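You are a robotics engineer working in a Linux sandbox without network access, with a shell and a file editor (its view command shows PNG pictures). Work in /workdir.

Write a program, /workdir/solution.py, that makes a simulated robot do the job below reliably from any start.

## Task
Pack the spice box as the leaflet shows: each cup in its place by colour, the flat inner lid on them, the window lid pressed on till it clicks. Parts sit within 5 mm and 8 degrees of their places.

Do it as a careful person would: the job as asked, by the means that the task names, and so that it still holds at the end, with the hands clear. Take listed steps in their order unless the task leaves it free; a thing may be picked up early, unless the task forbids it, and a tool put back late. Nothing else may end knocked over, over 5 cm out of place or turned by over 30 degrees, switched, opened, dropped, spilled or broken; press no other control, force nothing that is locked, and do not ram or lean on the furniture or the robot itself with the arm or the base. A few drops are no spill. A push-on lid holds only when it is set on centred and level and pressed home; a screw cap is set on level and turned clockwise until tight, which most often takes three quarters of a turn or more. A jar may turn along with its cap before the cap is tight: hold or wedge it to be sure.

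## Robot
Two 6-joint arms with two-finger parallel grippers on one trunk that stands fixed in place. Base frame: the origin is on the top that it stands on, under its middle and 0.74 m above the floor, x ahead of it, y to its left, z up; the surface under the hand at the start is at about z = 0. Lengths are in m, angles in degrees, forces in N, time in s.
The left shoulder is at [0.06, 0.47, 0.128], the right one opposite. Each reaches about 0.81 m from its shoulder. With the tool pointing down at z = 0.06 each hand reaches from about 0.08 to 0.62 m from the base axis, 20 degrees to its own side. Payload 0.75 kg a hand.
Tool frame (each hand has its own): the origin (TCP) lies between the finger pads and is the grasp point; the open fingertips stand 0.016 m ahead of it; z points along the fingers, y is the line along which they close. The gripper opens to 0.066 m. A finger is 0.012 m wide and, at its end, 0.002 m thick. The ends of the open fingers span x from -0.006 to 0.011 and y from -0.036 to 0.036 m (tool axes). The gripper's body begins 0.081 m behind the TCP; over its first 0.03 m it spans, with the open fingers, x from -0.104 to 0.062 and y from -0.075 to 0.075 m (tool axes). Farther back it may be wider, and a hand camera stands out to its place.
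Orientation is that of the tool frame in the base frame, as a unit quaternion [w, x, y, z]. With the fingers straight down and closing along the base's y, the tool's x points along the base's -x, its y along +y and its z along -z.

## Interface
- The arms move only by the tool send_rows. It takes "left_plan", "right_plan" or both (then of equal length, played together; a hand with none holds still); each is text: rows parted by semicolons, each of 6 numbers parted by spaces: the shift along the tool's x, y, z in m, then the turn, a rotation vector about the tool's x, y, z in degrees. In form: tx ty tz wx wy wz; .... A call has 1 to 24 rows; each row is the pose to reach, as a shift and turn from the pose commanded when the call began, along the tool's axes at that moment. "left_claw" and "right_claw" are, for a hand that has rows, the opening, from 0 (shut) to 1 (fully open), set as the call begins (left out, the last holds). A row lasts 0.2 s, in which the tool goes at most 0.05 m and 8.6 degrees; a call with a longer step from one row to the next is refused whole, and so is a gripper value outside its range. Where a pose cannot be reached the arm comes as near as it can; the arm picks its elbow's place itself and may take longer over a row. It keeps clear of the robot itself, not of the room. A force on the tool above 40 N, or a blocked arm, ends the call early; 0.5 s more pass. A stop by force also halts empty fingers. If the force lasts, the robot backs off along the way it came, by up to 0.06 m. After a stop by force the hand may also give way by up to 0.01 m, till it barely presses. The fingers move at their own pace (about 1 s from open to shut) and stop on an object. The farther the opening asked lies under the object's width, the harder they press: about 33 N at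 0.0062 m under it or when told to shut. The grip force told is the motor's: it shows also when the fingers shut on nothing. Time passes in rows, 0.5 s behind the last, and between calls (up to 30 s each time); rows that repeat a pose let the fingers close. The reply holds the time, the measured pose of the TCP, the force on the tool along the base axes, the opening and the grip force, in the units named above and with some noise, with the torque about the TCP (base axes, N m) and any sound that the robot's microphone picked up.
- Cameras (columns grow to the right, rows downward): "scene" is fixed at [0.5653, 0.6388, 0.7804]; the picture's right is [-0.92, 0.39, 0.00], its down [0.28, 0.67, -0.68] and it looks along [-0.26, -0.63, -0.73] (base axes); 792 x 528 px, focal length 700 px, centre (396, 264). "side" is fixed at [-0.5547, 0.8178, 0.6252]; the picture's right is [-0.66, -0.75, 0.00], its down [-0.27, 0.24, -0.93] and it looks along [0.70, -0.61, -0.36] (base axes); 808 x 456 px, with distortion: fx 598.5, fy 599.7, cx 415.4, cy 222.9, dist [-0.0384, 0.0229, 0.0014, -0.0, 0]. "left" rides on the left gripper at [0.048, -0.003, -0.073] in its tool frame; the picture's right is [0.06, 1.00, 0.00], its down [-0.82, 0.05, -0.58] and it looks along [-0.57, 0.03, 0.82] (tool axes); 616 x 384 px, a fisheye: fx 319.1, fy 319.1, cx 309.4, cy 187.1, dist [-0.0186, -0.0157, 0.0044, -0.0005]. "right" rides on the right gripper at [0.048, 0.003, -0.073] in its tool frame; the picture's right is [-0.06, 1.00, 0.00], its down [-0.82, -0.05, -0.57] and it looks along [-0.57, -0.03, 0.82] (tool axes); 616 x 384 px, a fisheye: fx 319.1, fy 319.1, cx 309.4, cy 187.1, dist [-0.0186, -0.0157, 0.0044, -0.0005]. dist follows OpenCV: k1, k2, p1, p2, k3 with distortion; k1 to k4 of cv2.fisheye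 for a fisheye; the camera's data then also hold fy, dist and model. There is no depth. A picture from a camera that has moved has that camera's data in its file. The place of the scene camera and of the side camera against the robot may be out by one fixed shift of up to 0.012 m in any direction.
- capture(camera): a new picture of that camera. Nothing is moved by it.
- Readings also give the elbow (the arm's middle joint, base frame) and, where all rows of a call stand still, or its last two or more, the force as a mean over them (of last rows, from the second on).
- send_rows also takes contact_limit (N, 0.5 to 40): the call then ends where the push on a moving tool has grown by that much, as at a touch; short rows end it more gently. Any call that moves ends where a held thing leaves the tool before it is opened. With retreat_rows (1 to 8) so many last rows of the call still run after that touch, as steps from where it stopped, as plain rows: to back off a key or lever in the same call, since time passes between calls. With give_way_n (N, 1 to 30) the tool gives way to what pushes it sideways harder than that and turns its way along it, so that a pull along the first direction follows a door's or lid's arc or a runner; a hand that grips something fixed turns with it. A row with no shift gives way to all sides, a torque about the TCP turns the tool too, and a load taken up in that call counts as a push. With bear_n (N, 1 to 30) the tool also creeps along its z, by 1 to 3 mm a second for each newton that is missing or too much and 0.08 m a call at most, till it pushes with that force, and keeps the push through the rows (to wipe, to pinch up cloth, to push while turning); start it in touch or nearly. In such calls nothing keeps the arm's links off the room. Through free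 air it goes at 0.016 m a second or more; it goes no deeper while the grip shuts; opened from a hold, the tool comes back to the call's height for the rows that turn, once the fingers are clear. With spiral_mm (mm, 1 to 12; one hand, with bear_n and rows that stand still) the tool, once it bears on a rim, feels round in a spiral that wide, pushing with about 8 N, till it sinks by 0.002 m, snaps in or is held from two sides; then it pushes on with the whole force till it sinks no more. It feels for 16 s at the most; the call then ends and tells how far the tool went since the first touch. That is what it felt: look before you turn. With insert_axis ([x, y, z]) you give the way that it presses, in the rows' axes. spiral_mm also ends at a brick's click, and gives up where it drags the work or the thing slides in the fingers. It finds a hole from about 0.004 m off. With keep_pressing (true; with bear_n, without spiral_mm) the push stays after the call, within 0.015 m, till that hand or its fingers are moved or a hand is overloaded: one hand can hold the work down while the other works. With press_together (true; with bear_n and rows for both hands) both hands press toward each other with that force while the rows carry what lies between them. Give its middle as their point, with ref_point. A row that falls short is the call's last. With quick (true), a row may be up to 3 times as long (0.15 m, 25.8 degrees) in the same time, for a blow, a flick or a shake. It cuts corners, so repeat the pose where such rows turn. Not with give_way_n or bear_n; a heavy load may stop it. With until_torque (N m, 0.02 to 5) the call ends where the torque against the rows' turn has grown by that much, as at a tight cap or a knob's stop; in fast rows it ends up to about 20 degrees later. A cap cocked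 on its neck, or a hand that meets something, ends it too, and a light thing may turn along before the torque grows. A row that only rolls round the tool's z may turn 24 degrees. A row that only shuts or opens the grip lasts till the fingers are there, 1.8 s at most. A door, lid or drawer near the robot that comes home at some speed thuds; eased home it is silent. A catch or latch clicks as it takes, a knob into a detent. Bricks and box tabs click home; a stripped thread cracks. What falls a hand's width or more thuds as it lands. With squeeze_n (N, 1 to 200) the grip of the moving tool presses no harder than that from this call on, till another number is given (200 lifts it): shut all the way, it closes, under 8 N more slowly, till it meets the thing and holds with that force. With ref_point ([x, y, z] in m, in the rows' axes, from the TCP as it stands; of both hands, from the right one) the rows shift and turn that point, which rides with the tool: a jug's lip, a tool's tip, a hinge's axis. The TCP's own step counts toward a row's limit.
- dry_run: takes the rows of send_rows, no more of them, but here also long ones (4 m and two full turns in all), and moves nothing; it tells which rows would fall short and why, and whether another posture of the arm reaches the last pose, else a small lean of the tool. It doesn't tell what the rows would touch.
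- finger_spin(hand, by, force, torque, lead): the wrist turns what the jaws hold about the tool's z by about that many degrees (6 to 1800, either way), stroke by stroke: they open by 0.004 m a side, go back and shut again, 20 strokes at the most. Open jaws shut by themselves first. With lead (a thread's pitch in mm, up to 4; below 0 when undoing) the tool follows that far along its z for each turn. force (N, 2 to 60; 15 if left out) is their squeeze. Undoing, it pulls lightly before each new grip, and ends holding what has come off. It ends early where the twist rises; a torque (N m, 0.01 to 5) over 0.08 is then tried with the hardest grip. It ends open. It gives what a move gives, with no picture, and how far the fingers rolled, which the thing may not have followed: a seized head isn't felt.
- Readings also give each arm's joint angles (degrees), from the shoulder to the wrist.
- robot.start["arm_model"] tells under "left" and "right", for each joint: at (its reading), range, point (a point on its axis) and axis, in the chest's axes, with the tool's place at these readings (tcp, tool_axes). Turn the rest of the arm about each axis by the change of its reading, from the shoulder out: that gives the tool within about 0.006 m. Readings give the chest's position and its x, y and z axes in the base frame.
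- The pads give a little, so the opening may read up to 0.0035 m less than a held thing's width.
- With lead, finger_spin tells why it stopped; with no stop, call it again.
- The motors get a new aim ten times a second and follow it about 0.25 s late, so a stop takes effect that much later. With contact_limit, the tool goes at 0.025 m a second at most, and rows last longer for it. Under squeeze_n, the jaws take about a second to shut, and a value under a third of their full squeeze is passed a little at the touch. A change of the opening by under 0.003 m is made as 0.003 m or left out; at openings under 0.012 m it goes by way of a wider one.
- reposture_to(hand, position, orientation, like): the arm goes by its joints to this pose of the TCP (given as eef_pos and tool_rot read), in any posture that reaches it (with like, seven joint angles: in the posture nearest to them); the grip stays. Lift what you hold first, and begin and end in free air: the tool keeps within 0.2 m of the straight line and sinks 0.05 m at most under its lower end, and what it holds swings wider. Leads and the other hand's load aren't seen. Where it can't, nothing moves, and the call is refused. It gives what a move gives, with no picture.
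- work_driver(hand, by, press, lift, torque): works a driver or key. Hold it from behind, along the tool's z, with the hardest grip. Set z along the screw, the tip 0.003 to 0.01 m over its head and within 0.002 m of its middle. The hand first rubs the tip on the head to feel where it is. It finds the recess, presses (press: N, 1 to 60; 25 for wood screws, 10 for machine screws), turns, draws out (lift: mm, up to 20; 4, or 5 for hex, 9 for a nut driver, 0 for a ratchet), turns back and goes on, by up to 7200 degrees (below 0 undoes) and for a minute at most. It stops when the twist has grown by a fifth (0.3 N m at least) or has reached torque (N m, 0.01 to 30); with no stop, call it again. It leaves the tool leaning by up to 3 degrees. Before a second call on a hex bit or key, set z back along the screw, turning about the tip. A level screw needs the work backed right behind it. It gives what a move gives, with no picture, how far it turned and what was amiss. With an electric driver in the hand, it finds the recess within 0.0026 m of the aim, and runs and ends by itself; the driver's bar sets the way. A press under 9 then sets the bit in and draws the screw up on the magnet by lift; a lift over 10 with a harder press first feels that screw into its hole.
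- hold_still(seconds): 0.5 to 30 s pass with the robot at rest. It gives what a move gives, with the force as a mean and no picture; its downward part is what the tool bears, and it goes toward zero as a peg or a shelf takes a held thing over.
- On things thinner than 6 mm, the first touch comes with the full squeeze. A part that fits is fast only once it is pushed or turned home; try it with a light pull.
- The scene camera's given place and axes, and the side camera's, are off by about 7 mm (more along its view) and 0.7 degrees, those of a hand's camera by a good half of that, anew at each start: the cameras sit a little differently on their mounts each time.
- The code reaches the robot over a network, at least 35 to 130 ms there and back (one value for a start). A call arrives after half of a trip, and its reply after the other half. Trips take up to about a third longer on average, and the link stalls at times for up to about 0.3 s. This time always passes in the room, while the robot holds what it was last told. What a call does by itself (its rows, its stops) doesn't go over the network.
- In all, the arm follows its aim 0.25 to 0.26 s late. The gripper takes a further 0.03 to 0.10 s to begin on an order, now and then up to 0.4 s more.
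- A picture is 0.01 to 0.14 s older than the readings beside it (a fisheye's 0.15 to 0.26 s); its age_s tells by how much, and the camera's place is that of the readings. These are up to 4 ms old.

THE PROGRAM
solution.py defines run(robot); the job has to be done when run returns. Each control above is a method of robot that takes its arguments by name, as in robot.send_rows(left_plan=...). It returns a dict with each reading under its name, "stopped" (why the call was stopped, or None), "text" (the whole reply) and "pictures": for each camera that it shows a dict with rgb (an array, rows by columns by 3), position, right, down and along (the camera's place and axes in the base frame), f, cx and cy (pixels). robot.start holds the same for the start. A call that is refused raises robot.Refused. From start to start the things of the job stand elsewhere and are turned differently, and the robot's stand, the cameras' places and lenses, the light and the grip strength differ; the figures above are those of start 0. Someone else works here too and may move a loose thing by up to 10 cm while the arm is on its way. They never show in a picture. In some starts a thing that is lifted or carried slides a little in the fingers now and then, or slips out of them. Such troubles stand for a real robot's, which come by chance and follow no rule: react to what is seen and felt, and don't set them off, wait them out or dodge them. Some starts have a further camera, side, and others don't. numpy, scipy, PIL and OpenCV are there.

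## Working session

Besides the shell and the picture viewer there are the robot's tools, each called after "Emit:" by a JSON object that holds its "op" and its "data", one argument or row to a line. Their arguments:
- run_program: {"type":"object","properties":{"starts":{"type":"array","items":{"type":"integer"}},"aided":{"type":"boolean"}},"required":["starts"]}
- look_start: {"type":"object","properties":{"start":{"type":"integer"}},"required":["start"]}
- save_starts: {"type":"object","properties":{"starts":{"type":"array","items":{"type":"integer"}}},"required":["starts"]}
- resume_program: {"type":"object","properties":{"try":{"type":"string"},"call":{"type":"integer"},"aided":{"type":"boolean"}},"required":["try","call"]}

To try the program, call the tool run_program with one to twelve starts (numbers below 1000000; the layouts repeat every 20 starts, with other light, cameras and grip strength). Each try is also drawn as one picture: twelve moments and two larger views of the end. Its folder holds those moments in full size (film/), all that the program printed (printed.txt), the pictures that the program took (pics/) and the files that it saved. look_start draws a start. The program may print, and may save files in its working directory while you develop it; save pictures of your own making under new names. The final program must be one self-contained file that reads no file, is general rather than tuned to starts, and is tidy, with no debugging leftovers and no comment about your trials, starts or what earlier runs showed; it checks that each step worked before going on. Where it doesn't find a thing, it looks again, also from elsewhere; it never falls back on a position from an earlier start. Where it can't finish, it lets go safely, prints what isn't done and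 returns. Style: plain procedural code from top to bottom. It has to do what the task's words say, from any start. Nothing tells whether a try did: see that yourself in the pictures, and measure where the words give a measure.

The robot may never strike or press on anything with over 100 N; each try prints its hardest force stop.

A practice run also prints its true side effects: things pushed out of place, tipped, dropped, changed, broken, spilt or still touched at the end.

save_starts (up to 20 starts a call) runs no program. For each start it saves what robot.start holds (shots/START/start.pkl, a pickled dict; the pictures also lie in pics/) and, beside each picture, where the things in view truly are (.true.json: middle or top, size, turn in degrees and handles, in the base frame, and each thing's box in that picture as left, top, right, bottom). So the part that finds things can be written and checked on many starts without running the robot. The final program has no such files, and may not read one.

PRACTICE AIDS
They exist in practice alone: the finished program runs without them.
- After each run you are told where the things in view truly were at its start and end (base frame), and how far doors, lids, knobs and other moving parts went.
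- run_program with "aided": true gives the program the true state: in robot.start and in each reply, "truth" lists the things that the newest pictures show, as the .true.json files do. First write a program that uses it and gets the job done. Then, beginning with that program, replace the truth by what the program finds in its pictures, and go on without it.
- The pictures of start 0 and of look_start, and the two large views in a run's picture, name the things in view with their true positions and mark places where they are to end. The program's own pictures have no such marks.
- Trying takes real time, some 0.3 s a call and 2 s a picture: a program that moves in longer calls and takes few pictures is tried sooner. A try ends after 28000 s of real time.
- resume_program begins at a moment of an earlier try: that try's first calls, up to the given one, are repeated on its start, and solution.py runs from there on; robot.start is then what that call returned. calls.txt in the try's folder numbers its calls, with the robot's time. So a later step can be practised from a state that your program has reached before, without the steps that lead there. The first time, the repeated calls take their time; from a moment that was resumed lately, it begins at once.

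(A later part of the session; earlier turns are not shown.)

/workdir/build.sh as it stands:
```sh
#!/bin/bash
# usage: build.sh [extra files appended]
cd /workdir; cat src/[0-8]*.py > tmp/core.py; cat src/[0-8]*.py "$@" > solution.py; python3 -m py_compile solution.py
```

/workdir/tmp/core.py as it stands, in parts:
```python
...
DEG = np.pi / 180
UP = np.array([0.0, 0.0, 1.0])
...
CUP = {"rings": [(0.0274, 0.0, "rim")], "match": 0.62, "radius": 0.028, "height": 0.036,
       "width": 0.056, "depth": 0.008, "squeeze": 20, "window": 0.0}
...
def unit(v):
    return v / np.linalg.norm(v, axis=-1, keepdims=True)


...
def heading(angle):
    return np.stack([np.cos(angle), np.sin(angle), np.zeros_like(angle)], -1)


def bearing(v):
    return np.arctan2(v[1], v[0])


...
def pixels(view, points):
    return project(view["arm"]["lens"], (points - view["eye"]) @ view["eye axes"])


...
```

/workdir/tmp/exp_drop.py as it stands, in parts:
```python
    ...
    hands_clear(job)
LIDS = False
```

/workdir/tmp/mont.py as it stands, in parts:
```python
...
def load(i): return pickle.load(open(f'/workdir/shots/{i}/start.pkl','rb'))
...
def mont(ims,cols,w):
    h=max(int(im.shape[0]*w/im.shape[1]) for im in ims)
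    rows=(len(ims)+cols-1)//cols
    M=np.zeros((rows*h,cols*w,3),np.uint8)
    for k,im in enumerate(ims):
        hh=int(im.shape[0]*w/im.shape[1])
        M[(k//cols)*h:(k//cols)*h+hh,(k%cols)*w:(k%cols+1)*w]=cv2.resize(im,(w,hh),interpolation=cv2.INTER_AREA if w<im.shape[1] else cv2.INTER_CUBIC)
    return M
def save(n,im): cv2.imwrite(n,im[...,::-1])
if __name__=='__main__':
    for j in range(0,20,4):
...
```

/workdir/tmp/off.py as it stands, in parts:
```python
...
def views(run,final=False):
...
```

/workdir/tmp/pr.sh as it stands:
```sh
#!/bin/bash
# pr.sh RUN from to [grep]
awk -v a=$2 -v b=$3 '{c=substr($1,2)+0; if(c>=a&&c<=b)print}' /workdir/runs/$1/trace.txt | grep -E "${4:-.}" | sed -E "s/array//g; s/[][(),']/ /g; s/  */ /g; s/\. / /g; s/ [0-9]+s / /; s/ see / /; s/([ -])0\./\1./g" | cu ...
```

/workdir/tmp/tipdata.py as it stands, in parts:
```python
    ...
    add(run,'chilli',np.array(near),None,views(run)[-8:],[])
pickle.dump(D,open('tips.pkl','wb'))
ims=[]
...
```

View /workdir/tmp/l.png

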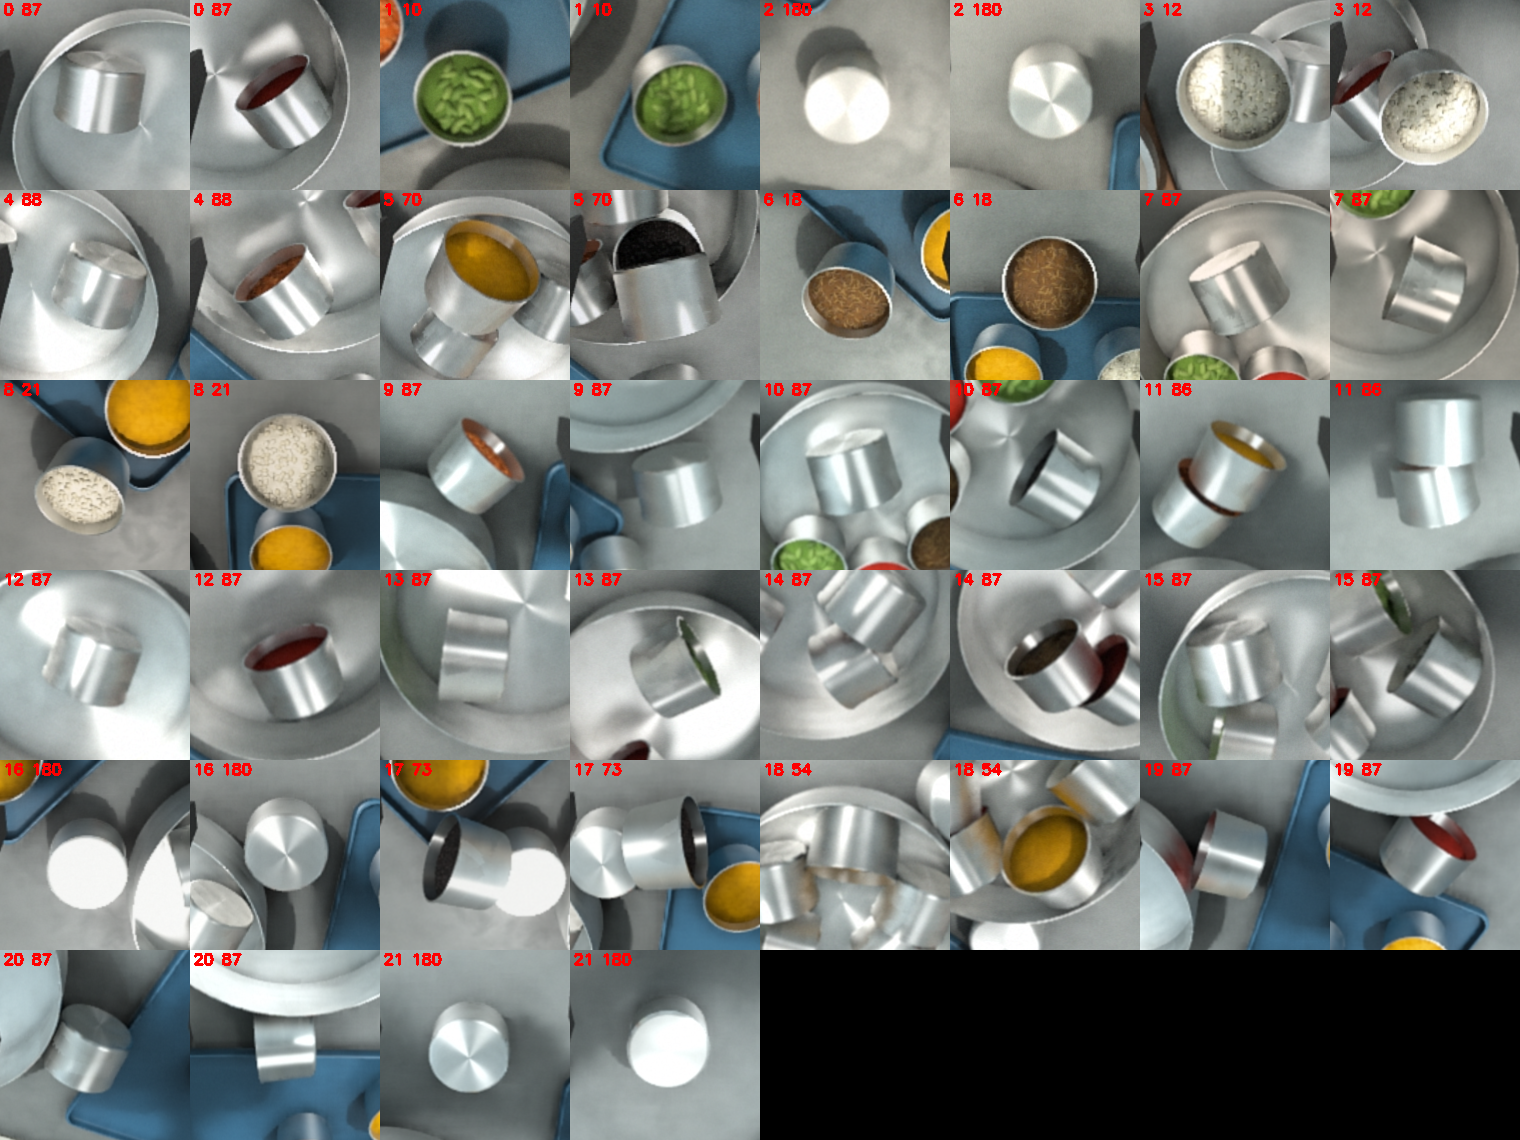

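```bash
cd /workdir/tmp; cat > tipcore.py <<'E'
def edge_maps(view):
    """For each pixel and each of twelve directions, how surely a sharp edge runs that way."""
    v, u = np.mgrid[-7:8, -7:8]
    maps = []
    for angle in np.arange(12) * np.pi / 12:
        along, across = u * np.cos(angle) + v * np.sin(angle), v * np.cos(angle) - u * np.sin(angle)
        kernel = across * np.exp(-along ** 2 / 18 - across ** 2 / 1.5)
        slope = np.abs(cv2.filter2D(np.sqrt(view["rgb"]), -1, kernel / np.sum(kernel * across))).max(2)
        maps.append(slope - cv2.GaussianBlur(slope, (0, 0), 2.5))
    maps = np.maximum(np.dstack(maps), 1e-6)
    return np.tanh(maps / P["sat"]) * (maps / maps.max(2, keepdims=True)) ** P["pow"]


def cup_outlines(eye, middles, axes, count):
    """Points along the rim, the foot and the two sides of cups, where these run on to, and which of them show."""
    angles = np.arange(count + 1)[:, None] * 2 * np.pi / count
    sight = eye - middles
    depth = np.sum(sight * axes, 1)[:, None, None]
    facing = unit(sight - depth[:, 0] * axes)[:, None]
    beside = np.cross(axes[:, None], facing)
    away = np.linalg.norm(np.cross(sight, axes), axis=1)[:, None, None]
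    graze = np.minimum(CUP["radius"] / away, 1)
    ends = [(middles[:, None] + axes[:, None] * z, r) for r, z in ENDS]
    lines = [end + r * (facing * np.cos(angles) + beside * np.sin(angles)) for end, r in ends]
    shown = [(depth / z > 1) | (np.cos(angles[1:] - np.pi / count) > graze) for _, z in ENDS]
    for side in (-1, 1):
        out = facing * graze + side * beside * np.sqrt(1 - graze ** 2)
        lines.append(np.linspace(*((end + r * out)[:, 0] for end, r in ends), count // 4 + 1, axis=1))
        shown.append((graze < 0.8).repeat(count // 4, 1))
    return lines, shown


def outline_scores(views, maps, middles, axes, count):
    found, length = np.zeros((2, 4, len(middles)))
    for view, edges in zip(views, maps):
        for k, (line, shown) in enumerate(zip(*cup_outlines(view["eye"], middles, axes, count))):
            where = pixels(view, line)
            step = np.diff(where, axis=1)
            u, v = np.moveaxis(np.clip(np.rint(where[:, 1:] - step / 2), 0, np.array(edges.shape[1::-1]) - 1).astype(int), -1, 0)
            way = np.rint(np.arctan2(step[..., 1], step[..., 0]) * 12 / np.pi).astype(int) % 12
            weight = shown[..., 0] * view["clear"][v, u] * np.hypot(step[..., 0], step[..., 1])
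            found[k] += np.sum(weight * edges[v, u, way], 1)
            length[k] += np.sum(weight, 1)
    parts = found / (length + P["len"] * len(views) * np.array([[3], [3], [1], [1]]))
    return (1 - P["min"]) * np.average(parts, 0, [2, 2, 1, 1]) + P["min"] * parts.min(0)


def spread_out(edges, reach):
    edges = cv2.GaussianBlur(cv2.dilate(edges, cv2.getStructuringElement(cv2.MORPH_ELLIPSE, (2 * reach + 1,) * 2)), (0, 0), 0.6 + 0.4 * reach)
    return edges - P["bg"] * edges.mean(2, keepdims=True)
ENDS = [(0.028, 0.018), (0.026, -0.018)]
P = dict(sat=0.05, pow=2, len=8, min=.3, bg=1)
E
cat > tip.py <<'E'
from off import *
import time
cv2.setNumThreads(1)
exec(open('tipcore.py').read())
D=pickle.load(open('tips.pkl','rb'))
def prep(V):
    return [dict(v,rgb=cv2.GaussianBlur(v['raw'].astype(np.float32),(0,0),.6),clear=v['clear'].astype(np.float32)) for v in V]
def search(views,near,span,others,N,rounds,c=None):
    rng=np.random.default_rng(0); E=[edge_maps(v) for v in views]
    tilt=rng.choice([15,30,45,60,75,87,87,87,87,87,87,120,180],N)*DEG
    axes=heading(rng.uniform(0,2*np.pi,N))*np.sin(tilt)[:,None]+UP*np.cos(tilt)[:,None]
    mid=near+rng.uniform(-span,span,(N,3)); mid[:,2]=.003+.027*np.sin(tilt)+.018*abs(np.cos(tilt))+np.maximum(rng.uniform(-.1,.05,N),0)
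    for reach,cell,keep,copies,n in rounds:
        ok=np.linalg.norm(mid[:,None]-others,axis=2).min(1)>.034; mid,axes=mid[ok],axes[ok]
        F=[spread_out(e,reach) for e in E]
        s=np.concatenate([outline_scores(views,F,mid[i:i+2000],axes[i:i+2000],n) for i in range(0,len(mid),2000)])
        o=np.argsort(-s); b=o[np.sort(np.unique(np.rint(np.hstack([mid,axes*.025])[o]/cell),axis=0,return_index=True)[1])][:keep]
        best=s[b],mid[b],axes[b]
        mid,axes=mid[b].repeat(copies,0),axes[b].repeat(copies,0); j=(np.arange(len(mid))%copies/copies)[:,None]**.5
        mid=mid+rng.normal(0,.0008*(reach+.5),mid.shape)*j; axes=unit(axes+rng.normal(0,.04*(reach+.5),mid.shape)*j)
    return best
R1=((4,.012,1500,12,12),(3,.015,500,20,16),(2,.02,150,30,20),(2,.02,60,40,24),(1,.02,60,40,24),(1,.02,60,1,24))
R2=((6,.01,300,12,16),(4,.015,100,30,20),(2,.02,40,50,32),(2,.02,20,80,32),(1,.02,10,120,40),(1,.02,10,120,40),(0,.02,10,120,48),(0,.02,10,1,48))
def one(i,stage):
    d=D[i]; t0=time.time()
    if stage==1:
        s,m,a=search(prep(d['V']),d['near'],.18,d['others'],100000,R1)
    else:
        if not d['close']: return
        s,m,a=search(prep(d['close']),d['c']+[.005,-.005,0],.02,d['others'],10000,R2)
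    g=np.linalg.norm(m-d['c'],axis=1)<.02; k=np.argmax(g); fl=g&(a@a[k]<-.8); ot=~g if stage==1 else np.abs(a@a[k])<.8
    return '%2d %-4s t%3d | %s %.2f other %.2f flip %.2f  err %s tilt %3.0f az %4.0f %.0fs'%(i,d['name'][:4],d['tilt'],'ok ' if g[0] else 'BAD',s[k]*g.any(),s[ot].max(initial=0),s[fl].max(initial=0),((m[k]-d['c'])*1e3).round(),np.arccos(a[k,2])/DEG,bearing(a[k])/DEG,time.time()-t0)+('' if g[0] else str(m[0].round(2)))
if __name__=='__main__':
    from multiprocessing import Pool
    for a in sys.argv[2:]: P[a.split('=')[0]]=float(a.split('=')[1])
    with Pool(2) as p: print('\n'.join(filter(None,p.starmap(one,[(i,int(sys.argv[1])) for i in range(len(D))]))))
E
export OMP_NUM_THREADS=1 OPENBLAS_NUM_THREADS=1; python3 tip.py 1; python3 tip.py 2
```

```text
 0 chil t 87 | ok  0.27 other 0.16 flip 0.23  err [-3.  3.  1.] tilt  86 az  -15 13s
 1 card t 10 | ok  0.34 other 0.00 flip 0.27  err [-4.  5.  1.] tilt  13 az   71 12s
 2 cumi t180 | ok  0.29 other 0.13 flip 0.15  err [-3.  4. -0.] tilt 180 az  -35 11s
 3 urad t 12 | ok  0.25 other 0.14 flip 0.15  err [-5.  3.  4.] tilt  15 az -129 10s
 4 maso t 88 | ok  0.24 other 0.14 flip 0.21  err [-3.  4. -0.] tilt  86 az  -14 11s
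 5 turm t 70 | ok  0.30 other 0.11 flip 0.14  err [-4.  4. -1.] tilt  68 az  146 10s
 6 cumi t 18 | ok  0.26 other 0.14 flip 0.22  err [-2. -1.  2.] tilt  20 az  173 14s
 7 urad t 87 | ok  0.28 other 0.15 flip 0.24  err [0. 2. 1.] tilt  85 az   15 11s
 8 urad t 21 | ok  0.29 other 0.15 flip 0.22  err [-9. -1.  2.] tilt  23 az -178 14s
 9 maso t 87 | ok  0.33 other 0.13 flip 0.25  err [-8. -1.  0.] tilt  87 az  146 12s
10 must t 87 | ok  0.24 other 0.16 flip 0.21  err [-7. -1. -0.] tilt  86 az    3 12s
11 turm t 86 | ok  0.26 other 0.11 flip 0.23  err [-9.  1.  1.] tilt  95 az  -22 11s
12 chil t 87 | ok  0.28 other 0.13 flip 0.23  err [-6.  0.  1.] tilt  86 az  -28 11s
13 card t 87 | ok  0.27 other 0.15 flip 0.24  err [-7. -1.  1.] tilt  89 az -117 10s
14 cumi t 87 | ok  0.21 other 0.13 flip 0.16  err [-6. -1.  0.] tilt  87 az  -43 10s
15 urad t 87 | ok  0.23 other 0.12 flip 0.20  err [-6. -1.  1.] tilt  87 az    2 13s
16 maso t180 | ok  0.35 other 0.15 flip 0.20  err [-7. -2. -0.] tilt 179 az   38 10s
17 must t 73 | ok  0.20 other 0.16 flip 0.13  err [-6. -1. -4.] tilt  76 az  111 11s
18 turm t 54 | ok  0.24 other 0.11 flip 0.22  err [-6. -1.  0.] tilt  54 az  -16 10s
19 chil t 87 | ok  0.32 other 0.14 flip 0.28  err [ 3. -4. -3.] tilt  87 az  -99 11s
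20 card t 87 | ok  0.23 other 0.13 flip 0.20  err [ 2. -5.  0.] tilt  85 az    4 11s
21 cumi t180 | ok  0.27 other 0.16 flip 0.21  err [ 1. -3.  0.] tilt 179 az  -70 11s
22 chil t 87 | ok  0.21 other 0.15 flip 0.20  err [ 3. -4. -0.] tilt  85 az  -12 10s
23 chil t 87 | ok  0.20 other 0.16 flip 0.17  err [-12.   4.   1.] tilt  84 az  -27 11s
24 chil t 87 | ok  0.32 other 0.13 flip 0.00  err [ 1. -3.  0.] tilt  86 az  -26 11s
 0 chil t 87 | ok  0.35 other 0.13 flip 0.25  err [-4.  4. -1.] tilt  87 az  -16 3s
 1 card t 10 | ok  0.34 other 0.19 flip 0.25  err [-4.  5.  1.] tilt  11 az   74 3s
 2 cumi t180 | ok  0.33 other 0.00 flip 0.25  err [-3.  3.  2.] tilt 180 az   -3 3s
 3 urad t 12 | ok  0.29 other 0.00 flip 0.19  err [-5.  2.  1.] tilt  13 az -135 2s
 4 maso t 88 | ok  0.33 other 0.12 flip 0.23  err [-3.  3. -0.] tilt  87 az  -12 3s
 5 turm t 70 | ok  0.15 other 0.14 flip 0.00  err [-5.  3.  2.] tilt 137 az  -24 2s
 6 cumi t 18 | ok  0.25 other 0.16 flip 0.22  err [-3. -0.  3.] tilt  21 az  179 3s
 7 urad t 87 | ok  0.40 other 0.13 flip 0.23  err [0. 1. 0.] tilt  87 az   12 3s
 8 urad t 21 | ok  0.32 other 0.17 flip 0.17  err [-9. -0.  2.] tilt  20 az -180 3s
 9 maso t 87 | ok  0.29 other 0.11 flip 0.23  err [-8. -1.  2.] tilt  87 az  144 3s
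10 must t 87 | ok  0.27 other 0.12 flip 0.20  err [-7. -1.  2.] tilt  89 az    4 3s
11 turm t 86 | ok  0.26 other 0.00 flip 0.22  err [-7. -0.  0.] tilt  87 az  156 2s
12 chil t 87 | ok  0.24 other 0.00 flip 0.22  err [-7.  1. -1.] tilt  89 az  -28 2s
13 card t 87 | ok  0.23 other 0.14 flip 0.19  err [-6. -1.  0.] tilt  85 az -116 2s
14 cumi t 87 | ok  0.25 other 0.12 flip 0.19  err [-6. -1.  0.] tilt  87 az  -41 2s
15 urad t 87 | ok  0.17 other 0.12 flip 0.13  err [-6. -2.  1.] tilt  90 az    1 2s
16 maso t180 | ok  0.41 other 0.14 flip 0.22  err [-8. -1. -0.] tilt 179 az   54 2s
17 must t 73 | ok  0.30 other 0.00 flip 0.24  err [-8.  1.  1.] tilt  73 az  112 3s
18 turm t 54 | ok  0.24 other 0.18 flip 0.18  err [-5. -0.  1.] tilt  55 az  -16 3s
19 chil t 87 | ok  0.39 other 0.17 flip 0.24  err [ 1. -4.  0.] tilt  87 az  -98 3s
20 card t 87 | ok  0.26 other 0.12 flip 0.23  err [ 1. -5.  2.] tilt  86 az    3 3s
21 cumi t180 | ok  0.36 other 0.15 flip 0.25  err [ 1. -4.  1.] tilt 180 az -165 3s
```

```bash
cd /workdir; sed -i 's/^LIDS = False/LIDS = True/' tmp/exp_drop.py; ./build.sh tmp/dbg.py tmp/exp_drop.py; cd tmp; ./pr.sh 012_start16 225 300 | grep -v MISS | head -40; ./pr.sh 012_start11 24 30
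```

```text
 229 EVENT ura t1 z94 d3
 229 >> find urad
 231 r urad .1873 .0068 .0004 d -17.9 40.3 -39.6 m0.83 s1.00 tilt 3.4 -.9 err -17.7 36.8 -93.6 1
 231 >> take urad r
 235 EVENT !take urad r
 235 >> find urad
 238 r urad .1884 -.0006 .0052 d 1 -7.5 -34.8 m0.92 s1.00 tilt 2.6 2.1 err -16.6 29.4 -88.8 1
 238 >> take urad r
 242 EVENT !take urad r
 242 >> find urad
 244 r urad .1841 -.0045 .0197 d -4.2 -3.9 -20.3 m0.63 s1.00 tilt -3.6 6.1 err -20.9 25.5 -74.3 1
 244 >> move_cup masoor
 245 >> take masoor l
 247 l masoor .3354 .1624 .0409 d .8 .1 1.1 m1.00 s1.00 tilt .4 -.1 err 3.4 -1.6 .9 0
 249 l masoor .3356 .1623 .0409 d .1 -.1 -0 m1.00 s1.00 tilt .5 -.1 err 3.6 -1.7 .9 0
 251 l masoor .3356 .1623 .0406 d 0 0 -.2 m1.00 s1.00 tilt .5 -.1 err 3.6 -1.7 .6 0
 254 l masoor .3356 .1622 .0411 d 0 -.2 .5 m1.00 s0.97 tilt .5 -.1 err 3.6 -1.8 1.1 0
 257 l masoor .3358 .1622 .0501 d .3 -0 -.1 m1.00 s0.77 tilt .8 -.5 err 3.8 -1.8 10.1 0
 257 held .1 .1 -9.5 0 -.2 .0531
 257 >> set_aside l
 260 l masoor .1105 .0619 .0941 d .1 -.1 -.1 m0.93 s0.75 tilt -.2 0 err -221.5 -102.1 54.1 0
 260 held -0 0 -9.4 .1 -.4 .0531
 267 >> take masoor r
 269 r masoor .1089 .0576 .0377 d -1.6 -1.2 1.2 m1.00 s1.00 tilt -.3 .3 err -223.1 -106.4 -2.3 0
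 271 r masoor .1087 .0576 .0382 d -.2 -0 .4 m1.00 s1.00 tilt .1 .4 err -223.3 -106.4 -1.8 0
 273 r masoor .1087 .0577 .0382 d -0 .1 .1 m0.93 s1.00 tilt .2 .3 err -223.3 -106.3 -1.8 0
 275 r masoor .1085 .0576 .0379 d -.2 -0 -.3 m0.98 s1.00 tilt .1 .3 err -223.5 -106.4 -2.1 0
 278 r masoor .1088 .0555 .0454 d 0 0 .3 m0.96 s0.77 tilt .1 1.1 err -223.2 -108.5 5.4 0
 278 held -.5 0 -9.1 -0 .3 .0541
 285 EVENT mas t0 z40 d211
 285 >> find masoor
 25 l chilli .3385 .2478 .0418 d -15.2 13 7.8 m1.00 s0.82 tilt .8 .4 err -3.5 1.8 1.8 0
 27 EVENT !take chilli l
 27 >> find chilli
 29 l chilli .339 .2468 .04 d -14.6 12.1 -0 m1.00 s1.00 tilt -1 1.2 err -3 .8 -0 0
 29 >> move_cup chilli
 29 >> take chilli l
```

Emit:
{"op": "run_program", "data": {
  "starts": [17,18,19,20,27],
  "aided": true
}}

```text
start 17: the program ran to its end; ended at 218 s after 122 calls; force stops 0; side effects: none; picture: runs/013_start17/film.png
truly, at the start (base frame, m): spice box middle [0.328, -0.014, 0.024], turned -94.0 degrees; turmeric cup middle [0.266, 0.15, 0.022], turned 89.0 degrees; chilli powder cup middle [0.346, 0.291, 0.022], turned 89.0 degrees; cardamom cup middle [0.419, 0.146, 0.022], turned 89.0 degrees; urad dal cup middle [0.268, 0.245, 0.022], turned 89.0 degrees; mustard seed cup middle [0.427, 0.324, 0.022], turned 37.0 degrees; masoor dal cup middle [0.344, 0.195, 0.022], turned 89.0 degrees; cumin cup middle [0.27, 0.34, 0.022], turned 89.0 degrees; flat inner lid middle [0.501, -0.484, 0.016], turned -34.0 degrees; window lid middle [0.34, -0.239, 0.033], turned 90.0 degrees; spice cup tray middle [0.343, 0.243, 0.006], turned -91.0 degrees; lid board middle [0.397, -0.316, 0.004], turned -90.0 degrees; spice box leaflet middle [0.616, 0.144, 0.133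], turned -89.0 degrees; blue napkin middle [0.343, 0.519, 0.014], its own corners [[0.364, 0.549, 0.001], [0.418, 0.497, 0.002], [0.39, 0.467, 0.009], [0.251, 0.601, 0.001]], 33% lying open
truly, at the end (base frame, m): spice box middle [0.326, -0.007, 0.024], turned -93.0 degrees; turmeric cup middle [0.266, 0.15, 0.022], turned 89.0 degrees; chilli powder cup middle [0.346, 0.291, 0.022], turned 89.0 degrees; cardamom cup middle [0.419, 0.146, 0.022], turned 89.0 degrees; urad dal cup middle [0.268, 0.245, 0.022], turned 89.0 degrees; mustard seed cup middle [0.427, 0.324, 0.022], turned 37.0 degrees; masoor dal cup middle [0.344, 0.195, 0.022], turned 89.0 degrees; cumin cup middle [0.27, 0.34, 0.022], turned 89.0 degrees; flat inner lid middle [0.458, -0.096, 0.041], turned -26.0 degrees; window lid middle [0.324, -0.174, 0.053], turned 95.0 degrees; spice cup tray middle [0.343, 0.243, 0.006], turned -91.0 degrees; lid board middle [0.397, -0.316, 0.004], turned -90.0 degrees; blue napkin middle [0.343, 0.519, 0.014], its own corners [[0.364, 0.549, 0.001], [0.418, 0.497, 0.002], [0.39, 0.467, 0.009], [0.251, 0.601, 0.001]], 33% lying open; spice box leaflet middle [0.616, 0.144, 0.133], turned -88.0 degrees
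48:inn t21 z85 d14; 48:sweep inner lid; 77:!take window lid r; 99:win t13 z100 d9; 99:sweep window lid | cpu 29

start 18: the program ran to its end; ended at 195 s after 110 calls; force stops 0; side effects: none; picture: runs/013_start18/film.png
truly, at the start (base frame, m): spice box middle [0.275, -0.12, 0.024], turned -90.0 degrees; turmeric cup middle [0.222, 0.045, 0.022], turned 88.0 degrees; chilli powder cup middle [0.303, 0.186, 0.022], turned 88.0 degrees; cardamom cup middle [0.375, 0.041, 0.022], turned 88.0 degrees; urad dal cup middle [0.225, 0.14, 0.022], turned 88.0 degrees; mustard seed cup middle [0.381, 0.231, 0.022], turned 88.0 degrees; masoor dal cup middle [0.301, 0.09, 0.022], turned 88.0 degrees; cumin cup middle [0.228, 0.235, 0.022], turned 88.0 degrees; flat inner lid middle [0.455, -0.544, 0.016], turned -7.0 degrees; window lid middle [0.267, -0.338, 0.033], turned 90.0 degrees; spice cup tray middle [0.3, 0.138, 0.006], turned -92.0 degrees; spice box leaflet middle [0.567, -0.01, 0.133], turned -90.0 degrees; lid board middle [0.325, -0.414, 0.004], turned -90.0 degrees; blue napkin middle [0.292, 0.419, 0.014], its own corners [[0.314, 0.45, 0.001], [0.368, 0.398, 0.002], [0.34, 0.367, 0.009], [0.2, 0.501, 0.001]], 33% lying open
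truly, at the end (base frame, m): spice box middle [0.275, -0.12, 0.024], turned -90.0 degrees; turmeric cup middle [0.222, 0.045, 0.022], turned 88.0 degrees; chilli powder cup middle [0.303, 0.186, 0.022], turned 88.0 degrees; cardamom cup middle [0.375, 0.041, 0.022], turned 88.0 degrees; urad dal cup middle [0.225, 0.14, 0.022], turned 88.0 degrees; mustard seed cup middle [0.381, 0.231, 0.022], turned 88.0 degrees; masoor dal cup middle [0.301, 0.09, 0.022], turned 88.0 degrees; cumin cup middle [0.228, 0.235, 0.022], turned 88.0 degrees; flat inner lid middle [0.305, -0.189, 0.076], turned 14.0 degrees; window lid middle [0.271, -0.275, 0.054], turned 98.0 degrees; spice cup tray middle [0.3, 0.138, 0.006], turned -92.0 degrees; blue napkin middle [0.292, 0.419, 0.014], its own corners [[0.314, 0.45, 0.001], [0.368, 0.398, 0.002], [0.34, 0.367, 0.009], [0.2, 0.501, 0.001]], 33% lying open; lid board middle [0.325, -0.414, 0.004], turned -90.0 degrees; spice box leaflet middle [0.567, -0.01, 0.133], turned -90.0 degrees
45:win t14 z103 d9; 45:sweep window lid; 87:inn t14 z113 d7; 87:sweep inner lid | cpu 21

start 19: the program ran to its end; ended at 186 s after 107 calls; force stops 0; side effects: none; picture: runs/013_start19/film.png
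truly, at the start (base frame, m): spice box middle [0.331, -0.065, 0.024], turned -88.0 degrees; turmeric cup middle [0.251, 0.109, 0.022], turned 85.0 degrees; chilli powder cup middle [0.34, 0.245, 0.022], turned 85.0 degrees; cardamom cup middle [0.403, 0.096, 0.022], turned 85.0 degrees; urad dal cup middle [0.259, 0.204, 0.022], turned 85.0 degrees; mustard seed cup middle [0.42, 0.285, 0.022], turned 85.0 degrees; masoor dal cup middle [0.332, 0.149, 0.022], turned 85.0 degrees; cumin cup middle [0.255, 0.308, 0.022], turned -71.0 degrees; flat inner lid middle [0.537, -0.371, 0.016], turned 169.0 degrees; window lid middle [0.339, -0.316, 0.033], turned 85.0 degrees; spice cup tray middle [0.334, 0.197, 0.006], turned -95.0 degrees; lid board middle [0.39, -0.396, 0.004], turned -95.0 degrees; spice box leaflet middle [0.615, 0.058, 0.133], turned -88.0 degrees; blue napkin middle [0.343, 0.469, 0.014], its own corners [[0.364, 0.499, 0.001], [0.418, 0.447, 0.002], [0.39, 0.417, 0.009], [0.251, 0.551, 0.001]], 33% lying open
truly, at the end (base frame, m): spice box middle [0.331, -0.065, 0.024], turned -88.0 degrees; turmeric cup middle [0.251, 0.109, 0.022], turned 85.0 degrees; chilli powder cup middle [0.34, 0.245, 0.022], turned 85.0 degrees; cardamom cup middle [0.403, 0.096, 0.022], turned 85.0 degrees; urad dal cup middle [0.259, 0.204, 0.022], turned 85.0 degrees; mustard seed cup middle [0.42, 0.285, 0.022], turned 85.0 degrees; masoor dal cup middle [0.332, 0.149, 0.022], turned 85.0 degrees; cumin cup middle [0.255, 0.308, 0.022], turned -71.0 degrees; flat inner lid middle [0.459, -0.204, 0.014], turned 180.0 degrees; window lid middle [0.332, -0.11, 0.063], turned 92.0 degrees; spice cup tray middle [0.334, 0.197, 0.006], turned -95.0 degrees;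 lid board middle [0.39, -0.396, 0.004], turned -95.0 degrees; blue napkin middle [0.343, 0.469, 0.014], its own corners [[0.364, 0.499, 0.001], [0.418, 0.447, 0.002], [0.39, 0.417, 0.009], [0.251, 0.551, 0.001]], 33% lying open
42:inn t13 z62 d12; 42:sweep inner lid; 84:win t17 z115 d13; 84:sweep window lid | cpu 20

start 20: the program ran to its end; ended at 216 s after 139 calls; force stops 2, the hardest at 42 N; side effects: none; picture: runs/013_start20/film.png
truly, at the start (base frame, m): spice box middle [0.348, -0.064, 0.024], turned -91.0 degrees; turmeric cup middle [0.27, 0.101, 0.022], turned 89.0 degrees; chilli powder cup middle [0.35, 0.242, 0.022], turned 89.0 degrees; cardamom cup middle [0.423, 0.098, 0.022], turned 89.0 degrees; urad dal cup middle [0.272, 0.196, 0.022], turned 89.0 degrees; mustard seed cup middle [0.427, 0.288, 0.022], turned 89.0 degrees; masoor dal cup middle [0.348, 0.146, 0.022], turned 89.0 degrees; cumin cup middle [0.27, 0.309, 0.022], turned -167.0 degrees; flat inner lid middle [0.498, -0.465, 0.016], turned 94.0 degrees; window lid middle [0.364, -0.314, 0.033], turned 94.0 degrees; spice cup tray middle [0.347, 0.194, 0.006], turned -91.0 degrees; spice box leaflet middle [0.615, 0.075, 0.133], turned -92.0 degrees; lid board middle [0.427, -0.386, 0.004], turned -86.0 degrees; blue napkin middle [0.342, 0.469, 0.014], its own corners [[0.364, 0.5, 0.001], [0.417, 0.448, 0.002], [0.39, 0.417, 0.009], [0.25, 0.551, 0.001]], 33% lying open
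truly, at the end (base frame, m): spice box middle [0.348, -0.062, 0.024], turned -91.0 degrees; turmeric cup middle [0.27, 0.101, 0.022], turned 89.0 degrees; chilli powder cup middle [0.35, 0.242, 0.022], turned 89.0 degrees; cardamom cup middle [0.423, 0.098, 0.022], turned 89.0 degrees; urad dal cup middle [0.272, 0.196, 0.022], turned 89.0 degrees; mustard seed cup middle [0.427, 0.288, 0.022], turned 89.0 degrees; masoor dal cup middle [0.348, 0.146, 0.022], turned 89.0 degrees; cumin cup middle [0.27, 0.309, 0.022], turned -167.0 degrees; flat inner lid middle [0.347, -0.051, 0.054], turned -176.0 degrees; window lid middle [0.353, -0.182, 0.056], turned 100.0 degrees; spice cup tray middle [0.347, 0.194, 0.006], turned -91.0 degrees; blue napkin middle [0.342, 0.469, 0.014], its own corners [[0.364, 0.5, 0.001], [0.417, 0.448, 0.002], [0.39, 0.417, 0.009], [0.25, 0.551, 0.001]], 33% lying open; lid board middle [0.427, -0.386, 0.004], turned -86.0 degrees
45:inn t19 z84 d8; 45:sweep inner lid; 84:nd): the force on the tool passed ; 87:nd): the force on the tool passed ; 91:!take window lid r; 116:win t15 z107 d1; 116:sweep window lid | cpu 22

start 27: the program ran to its end; ended at 193 s after 110 calls; force stops 0; side effects: none; picture: runs/013_start27/film.png
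truly, at the start (base frame, m): spice box middle [0.33, -0.062, 0.024], turned -92.0 degrees; turmeric cup middle [0.264, 0.098, 0.022], turned 90.0 degrees; chilli powder cup middle [0.341, 0.241, 0.022], turned 90.0 degrees; cardamom cup middle [0.417, 0.098, 0.022], turned 90.0 degrees; urad dal cup middle [0.264, 0.193, 0.022], turned 90.0 degrees; mustard seed cup middle [0.417, 0.288, 0.022], turned 90.0 degrees; masoor dal cup middle [0.341, 0.145, 0.022], turned 90.0 degrees; cumin cup middle [0.264, 0.288, 0.022], turned 90.0 degrees; flat inner lid middle [0.499, -0.49, 0.016], turned -180.0 degrees; window lid middle [0.334, -0.286, 0.033], turned 88.0 degrees; spice cup tray middle [0.339, 0.193, 0.006], turned -90.0 degrees; spice box leaflet middle [0.62, 0.04, 0.133], turned -90.0 degrees; lid board middle [0.389, -0.363, 0.004], turned -92.0 degrees; blue napkin middle [0.343, 0.469, 0.014], its own corners [[0.364, 0.499, 0.001], [0.418, 0.447, 0.002], [0.39, 0.417, 0.009], [0.251, 0.551, 0.001]], 33% lying open
truly, at the end (base frame, m): spice box middle [0.33, -0.061, 0.024], turned -92.0 degrees; turmeric cup middle [0.264, 0.098, 0.022], turned 90.0 degrees; chilli powder cup middle [0.341, 0.241, 0.022], turned 90.0 degrees; cardamom cup middle [0.417, 0.098, 0.022], turned 90.0 degrees; urad dal cup middle [0.264, 0.193, 0.022], turned 90.0 degrees; mustard seed cup middle [0.417, 0.288, 0.022], turned 90.0 degrees; masoor dal cup middle [0.341, 0.145, 0.022], turned 90.0 degrees; cumin cup middle [0.264, 0.288, 0.022], turned 90.0 degrees; flat inner lid middle [0.332, -0.055, 0.052], turned -168.0 degrees; window lid middle [0.329, -0.188, 0.055], turned 95.0 degrees; spice cup tray middle [0.339, 0.193, 0.006], turned -90.0 degrees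; lid board middle [0.389, -0.363, 0.004], turned -92.0 degrees; blue napkin middle [0.343, 0.469, 0.014], its own corners [[0.364, 0.499, 0.001], [0.418, 0.447, 0.002], [0.39, 0.417, 0.009], [0.251, 0.551, 0.001]], 33% lying open
44:win t15 z105 d2; 44:sweep window lid; 86:inn t30 z112 d49; 86:sweep inner lid | cpu 21
```

```bash
cd /workdir/tmp; ./pr.sh 013_start20 68 100; ./pr.sh 013_start17 70 82; python3 - <<'E'
from off import *
ims=[]
for run,cs in (('013_start20',(75,79,83)),('012_start16',(278,285,289,293,297,301))):
    V={v['call']:v for v in views(run)}
    for c in cs:
        c=min(V,key=lambda k:abs(k-c)); im=V[c]['raw'].copy(); cv2.putText(im,str(c),(5,20),0,.6,(255,255,0),2); ims.append(im)
save('l.png',mont(ims,3,460))
E
```

```text
 69 r window lid .3599 -.3191 .057 d -40.1 100.9 0 m0.81 s0.74 tilt .1 -0 err -4.1 -5.1 0 0
 69 >> take window lid r
 71 r window lid .3605 -.3187 .0565 d .6 .5 -.5 m0.88 s0.58 tilt 0 .2 err -3.5 -4.7 -.5 0
 73 r window lid .3601 -.3186 .0561 d -.4 .1 -.4 m0.78 s0.54 tilt .1 .2 err -3.9 -4.6 -.9 0
 75 r window lid .3607 -.3185 .0566 d .6 0 .5 m0.75 s0.53 tilt .1 .2 err -3.3 -4.5 -.4 0
 83 r window lid .3603 -.3184 .0561 d -.4 .1 -.5 m0.76 s0.51 tilt -0 .2 err -3.7 -4.4 -.9 0
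 84 send_rows stopped in row 3 right hand : the force on the tool passed its limit at 42 N the readings are from after the stop ; the comman
 84 EVENT nd : the force on the tool passed 
 87 send_rows stopped in row 2 right hand : the force on the tool passed its limit at 40 N the readings are from after the stop ; the comman
 87 EVENT nd : the force on the tool passed 
 91 EVENT !take window lid r
 91 >> find window lid
 93 r window lid .361 -.3232 .0573 d 1.2 -8.7 .3 m0.95 s0.90 tilt -.2 .3 err -4 -5.2 .3 0
 93 >> take window lid r
 95 r window lid .3612 -.3224 .0561 d .2 .8 -1.2 m0.94 s0.57 tilt 0 .2 err -3.8 -4.4 -.9 0
 97 r window lid .3611 -.3223 .0564 d -.1 .1 .3 m0.79 s0.53 tilt 0 .2 err -3.9 -4.3 -.6 0
 70 >> find window lid
 73 MISS r window lid .4 -.42 .057 .34 -.24 .057 0 
 73 r window lid .3389 -.2515 .0701 d -61.1 168.5 -16.9 m0.57 s0.58 tilt -.1 2 err -1.1 -11.5 13.1 0
 73 >> take window lid r
 75 MISS r window lid .3389 -.2515 .0701 .34 -.24 .057 0 
 77 EVENT !take window lid r
 77 >> find window lid
 79 r window lid .3378 -.2433 .056 d -1.1 8.2 -1 m0.97 s0.98 tilt -.3 -.3 err -2.2 -3.3 -1 0
 79 >> take window lid r
 81 r window lid .3395 -.2442 .0556 d 1.7 -.8 -.4 m0.92 s0.58 tilt .4 -.2 err -.5 -4.2 -1.4 0
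```

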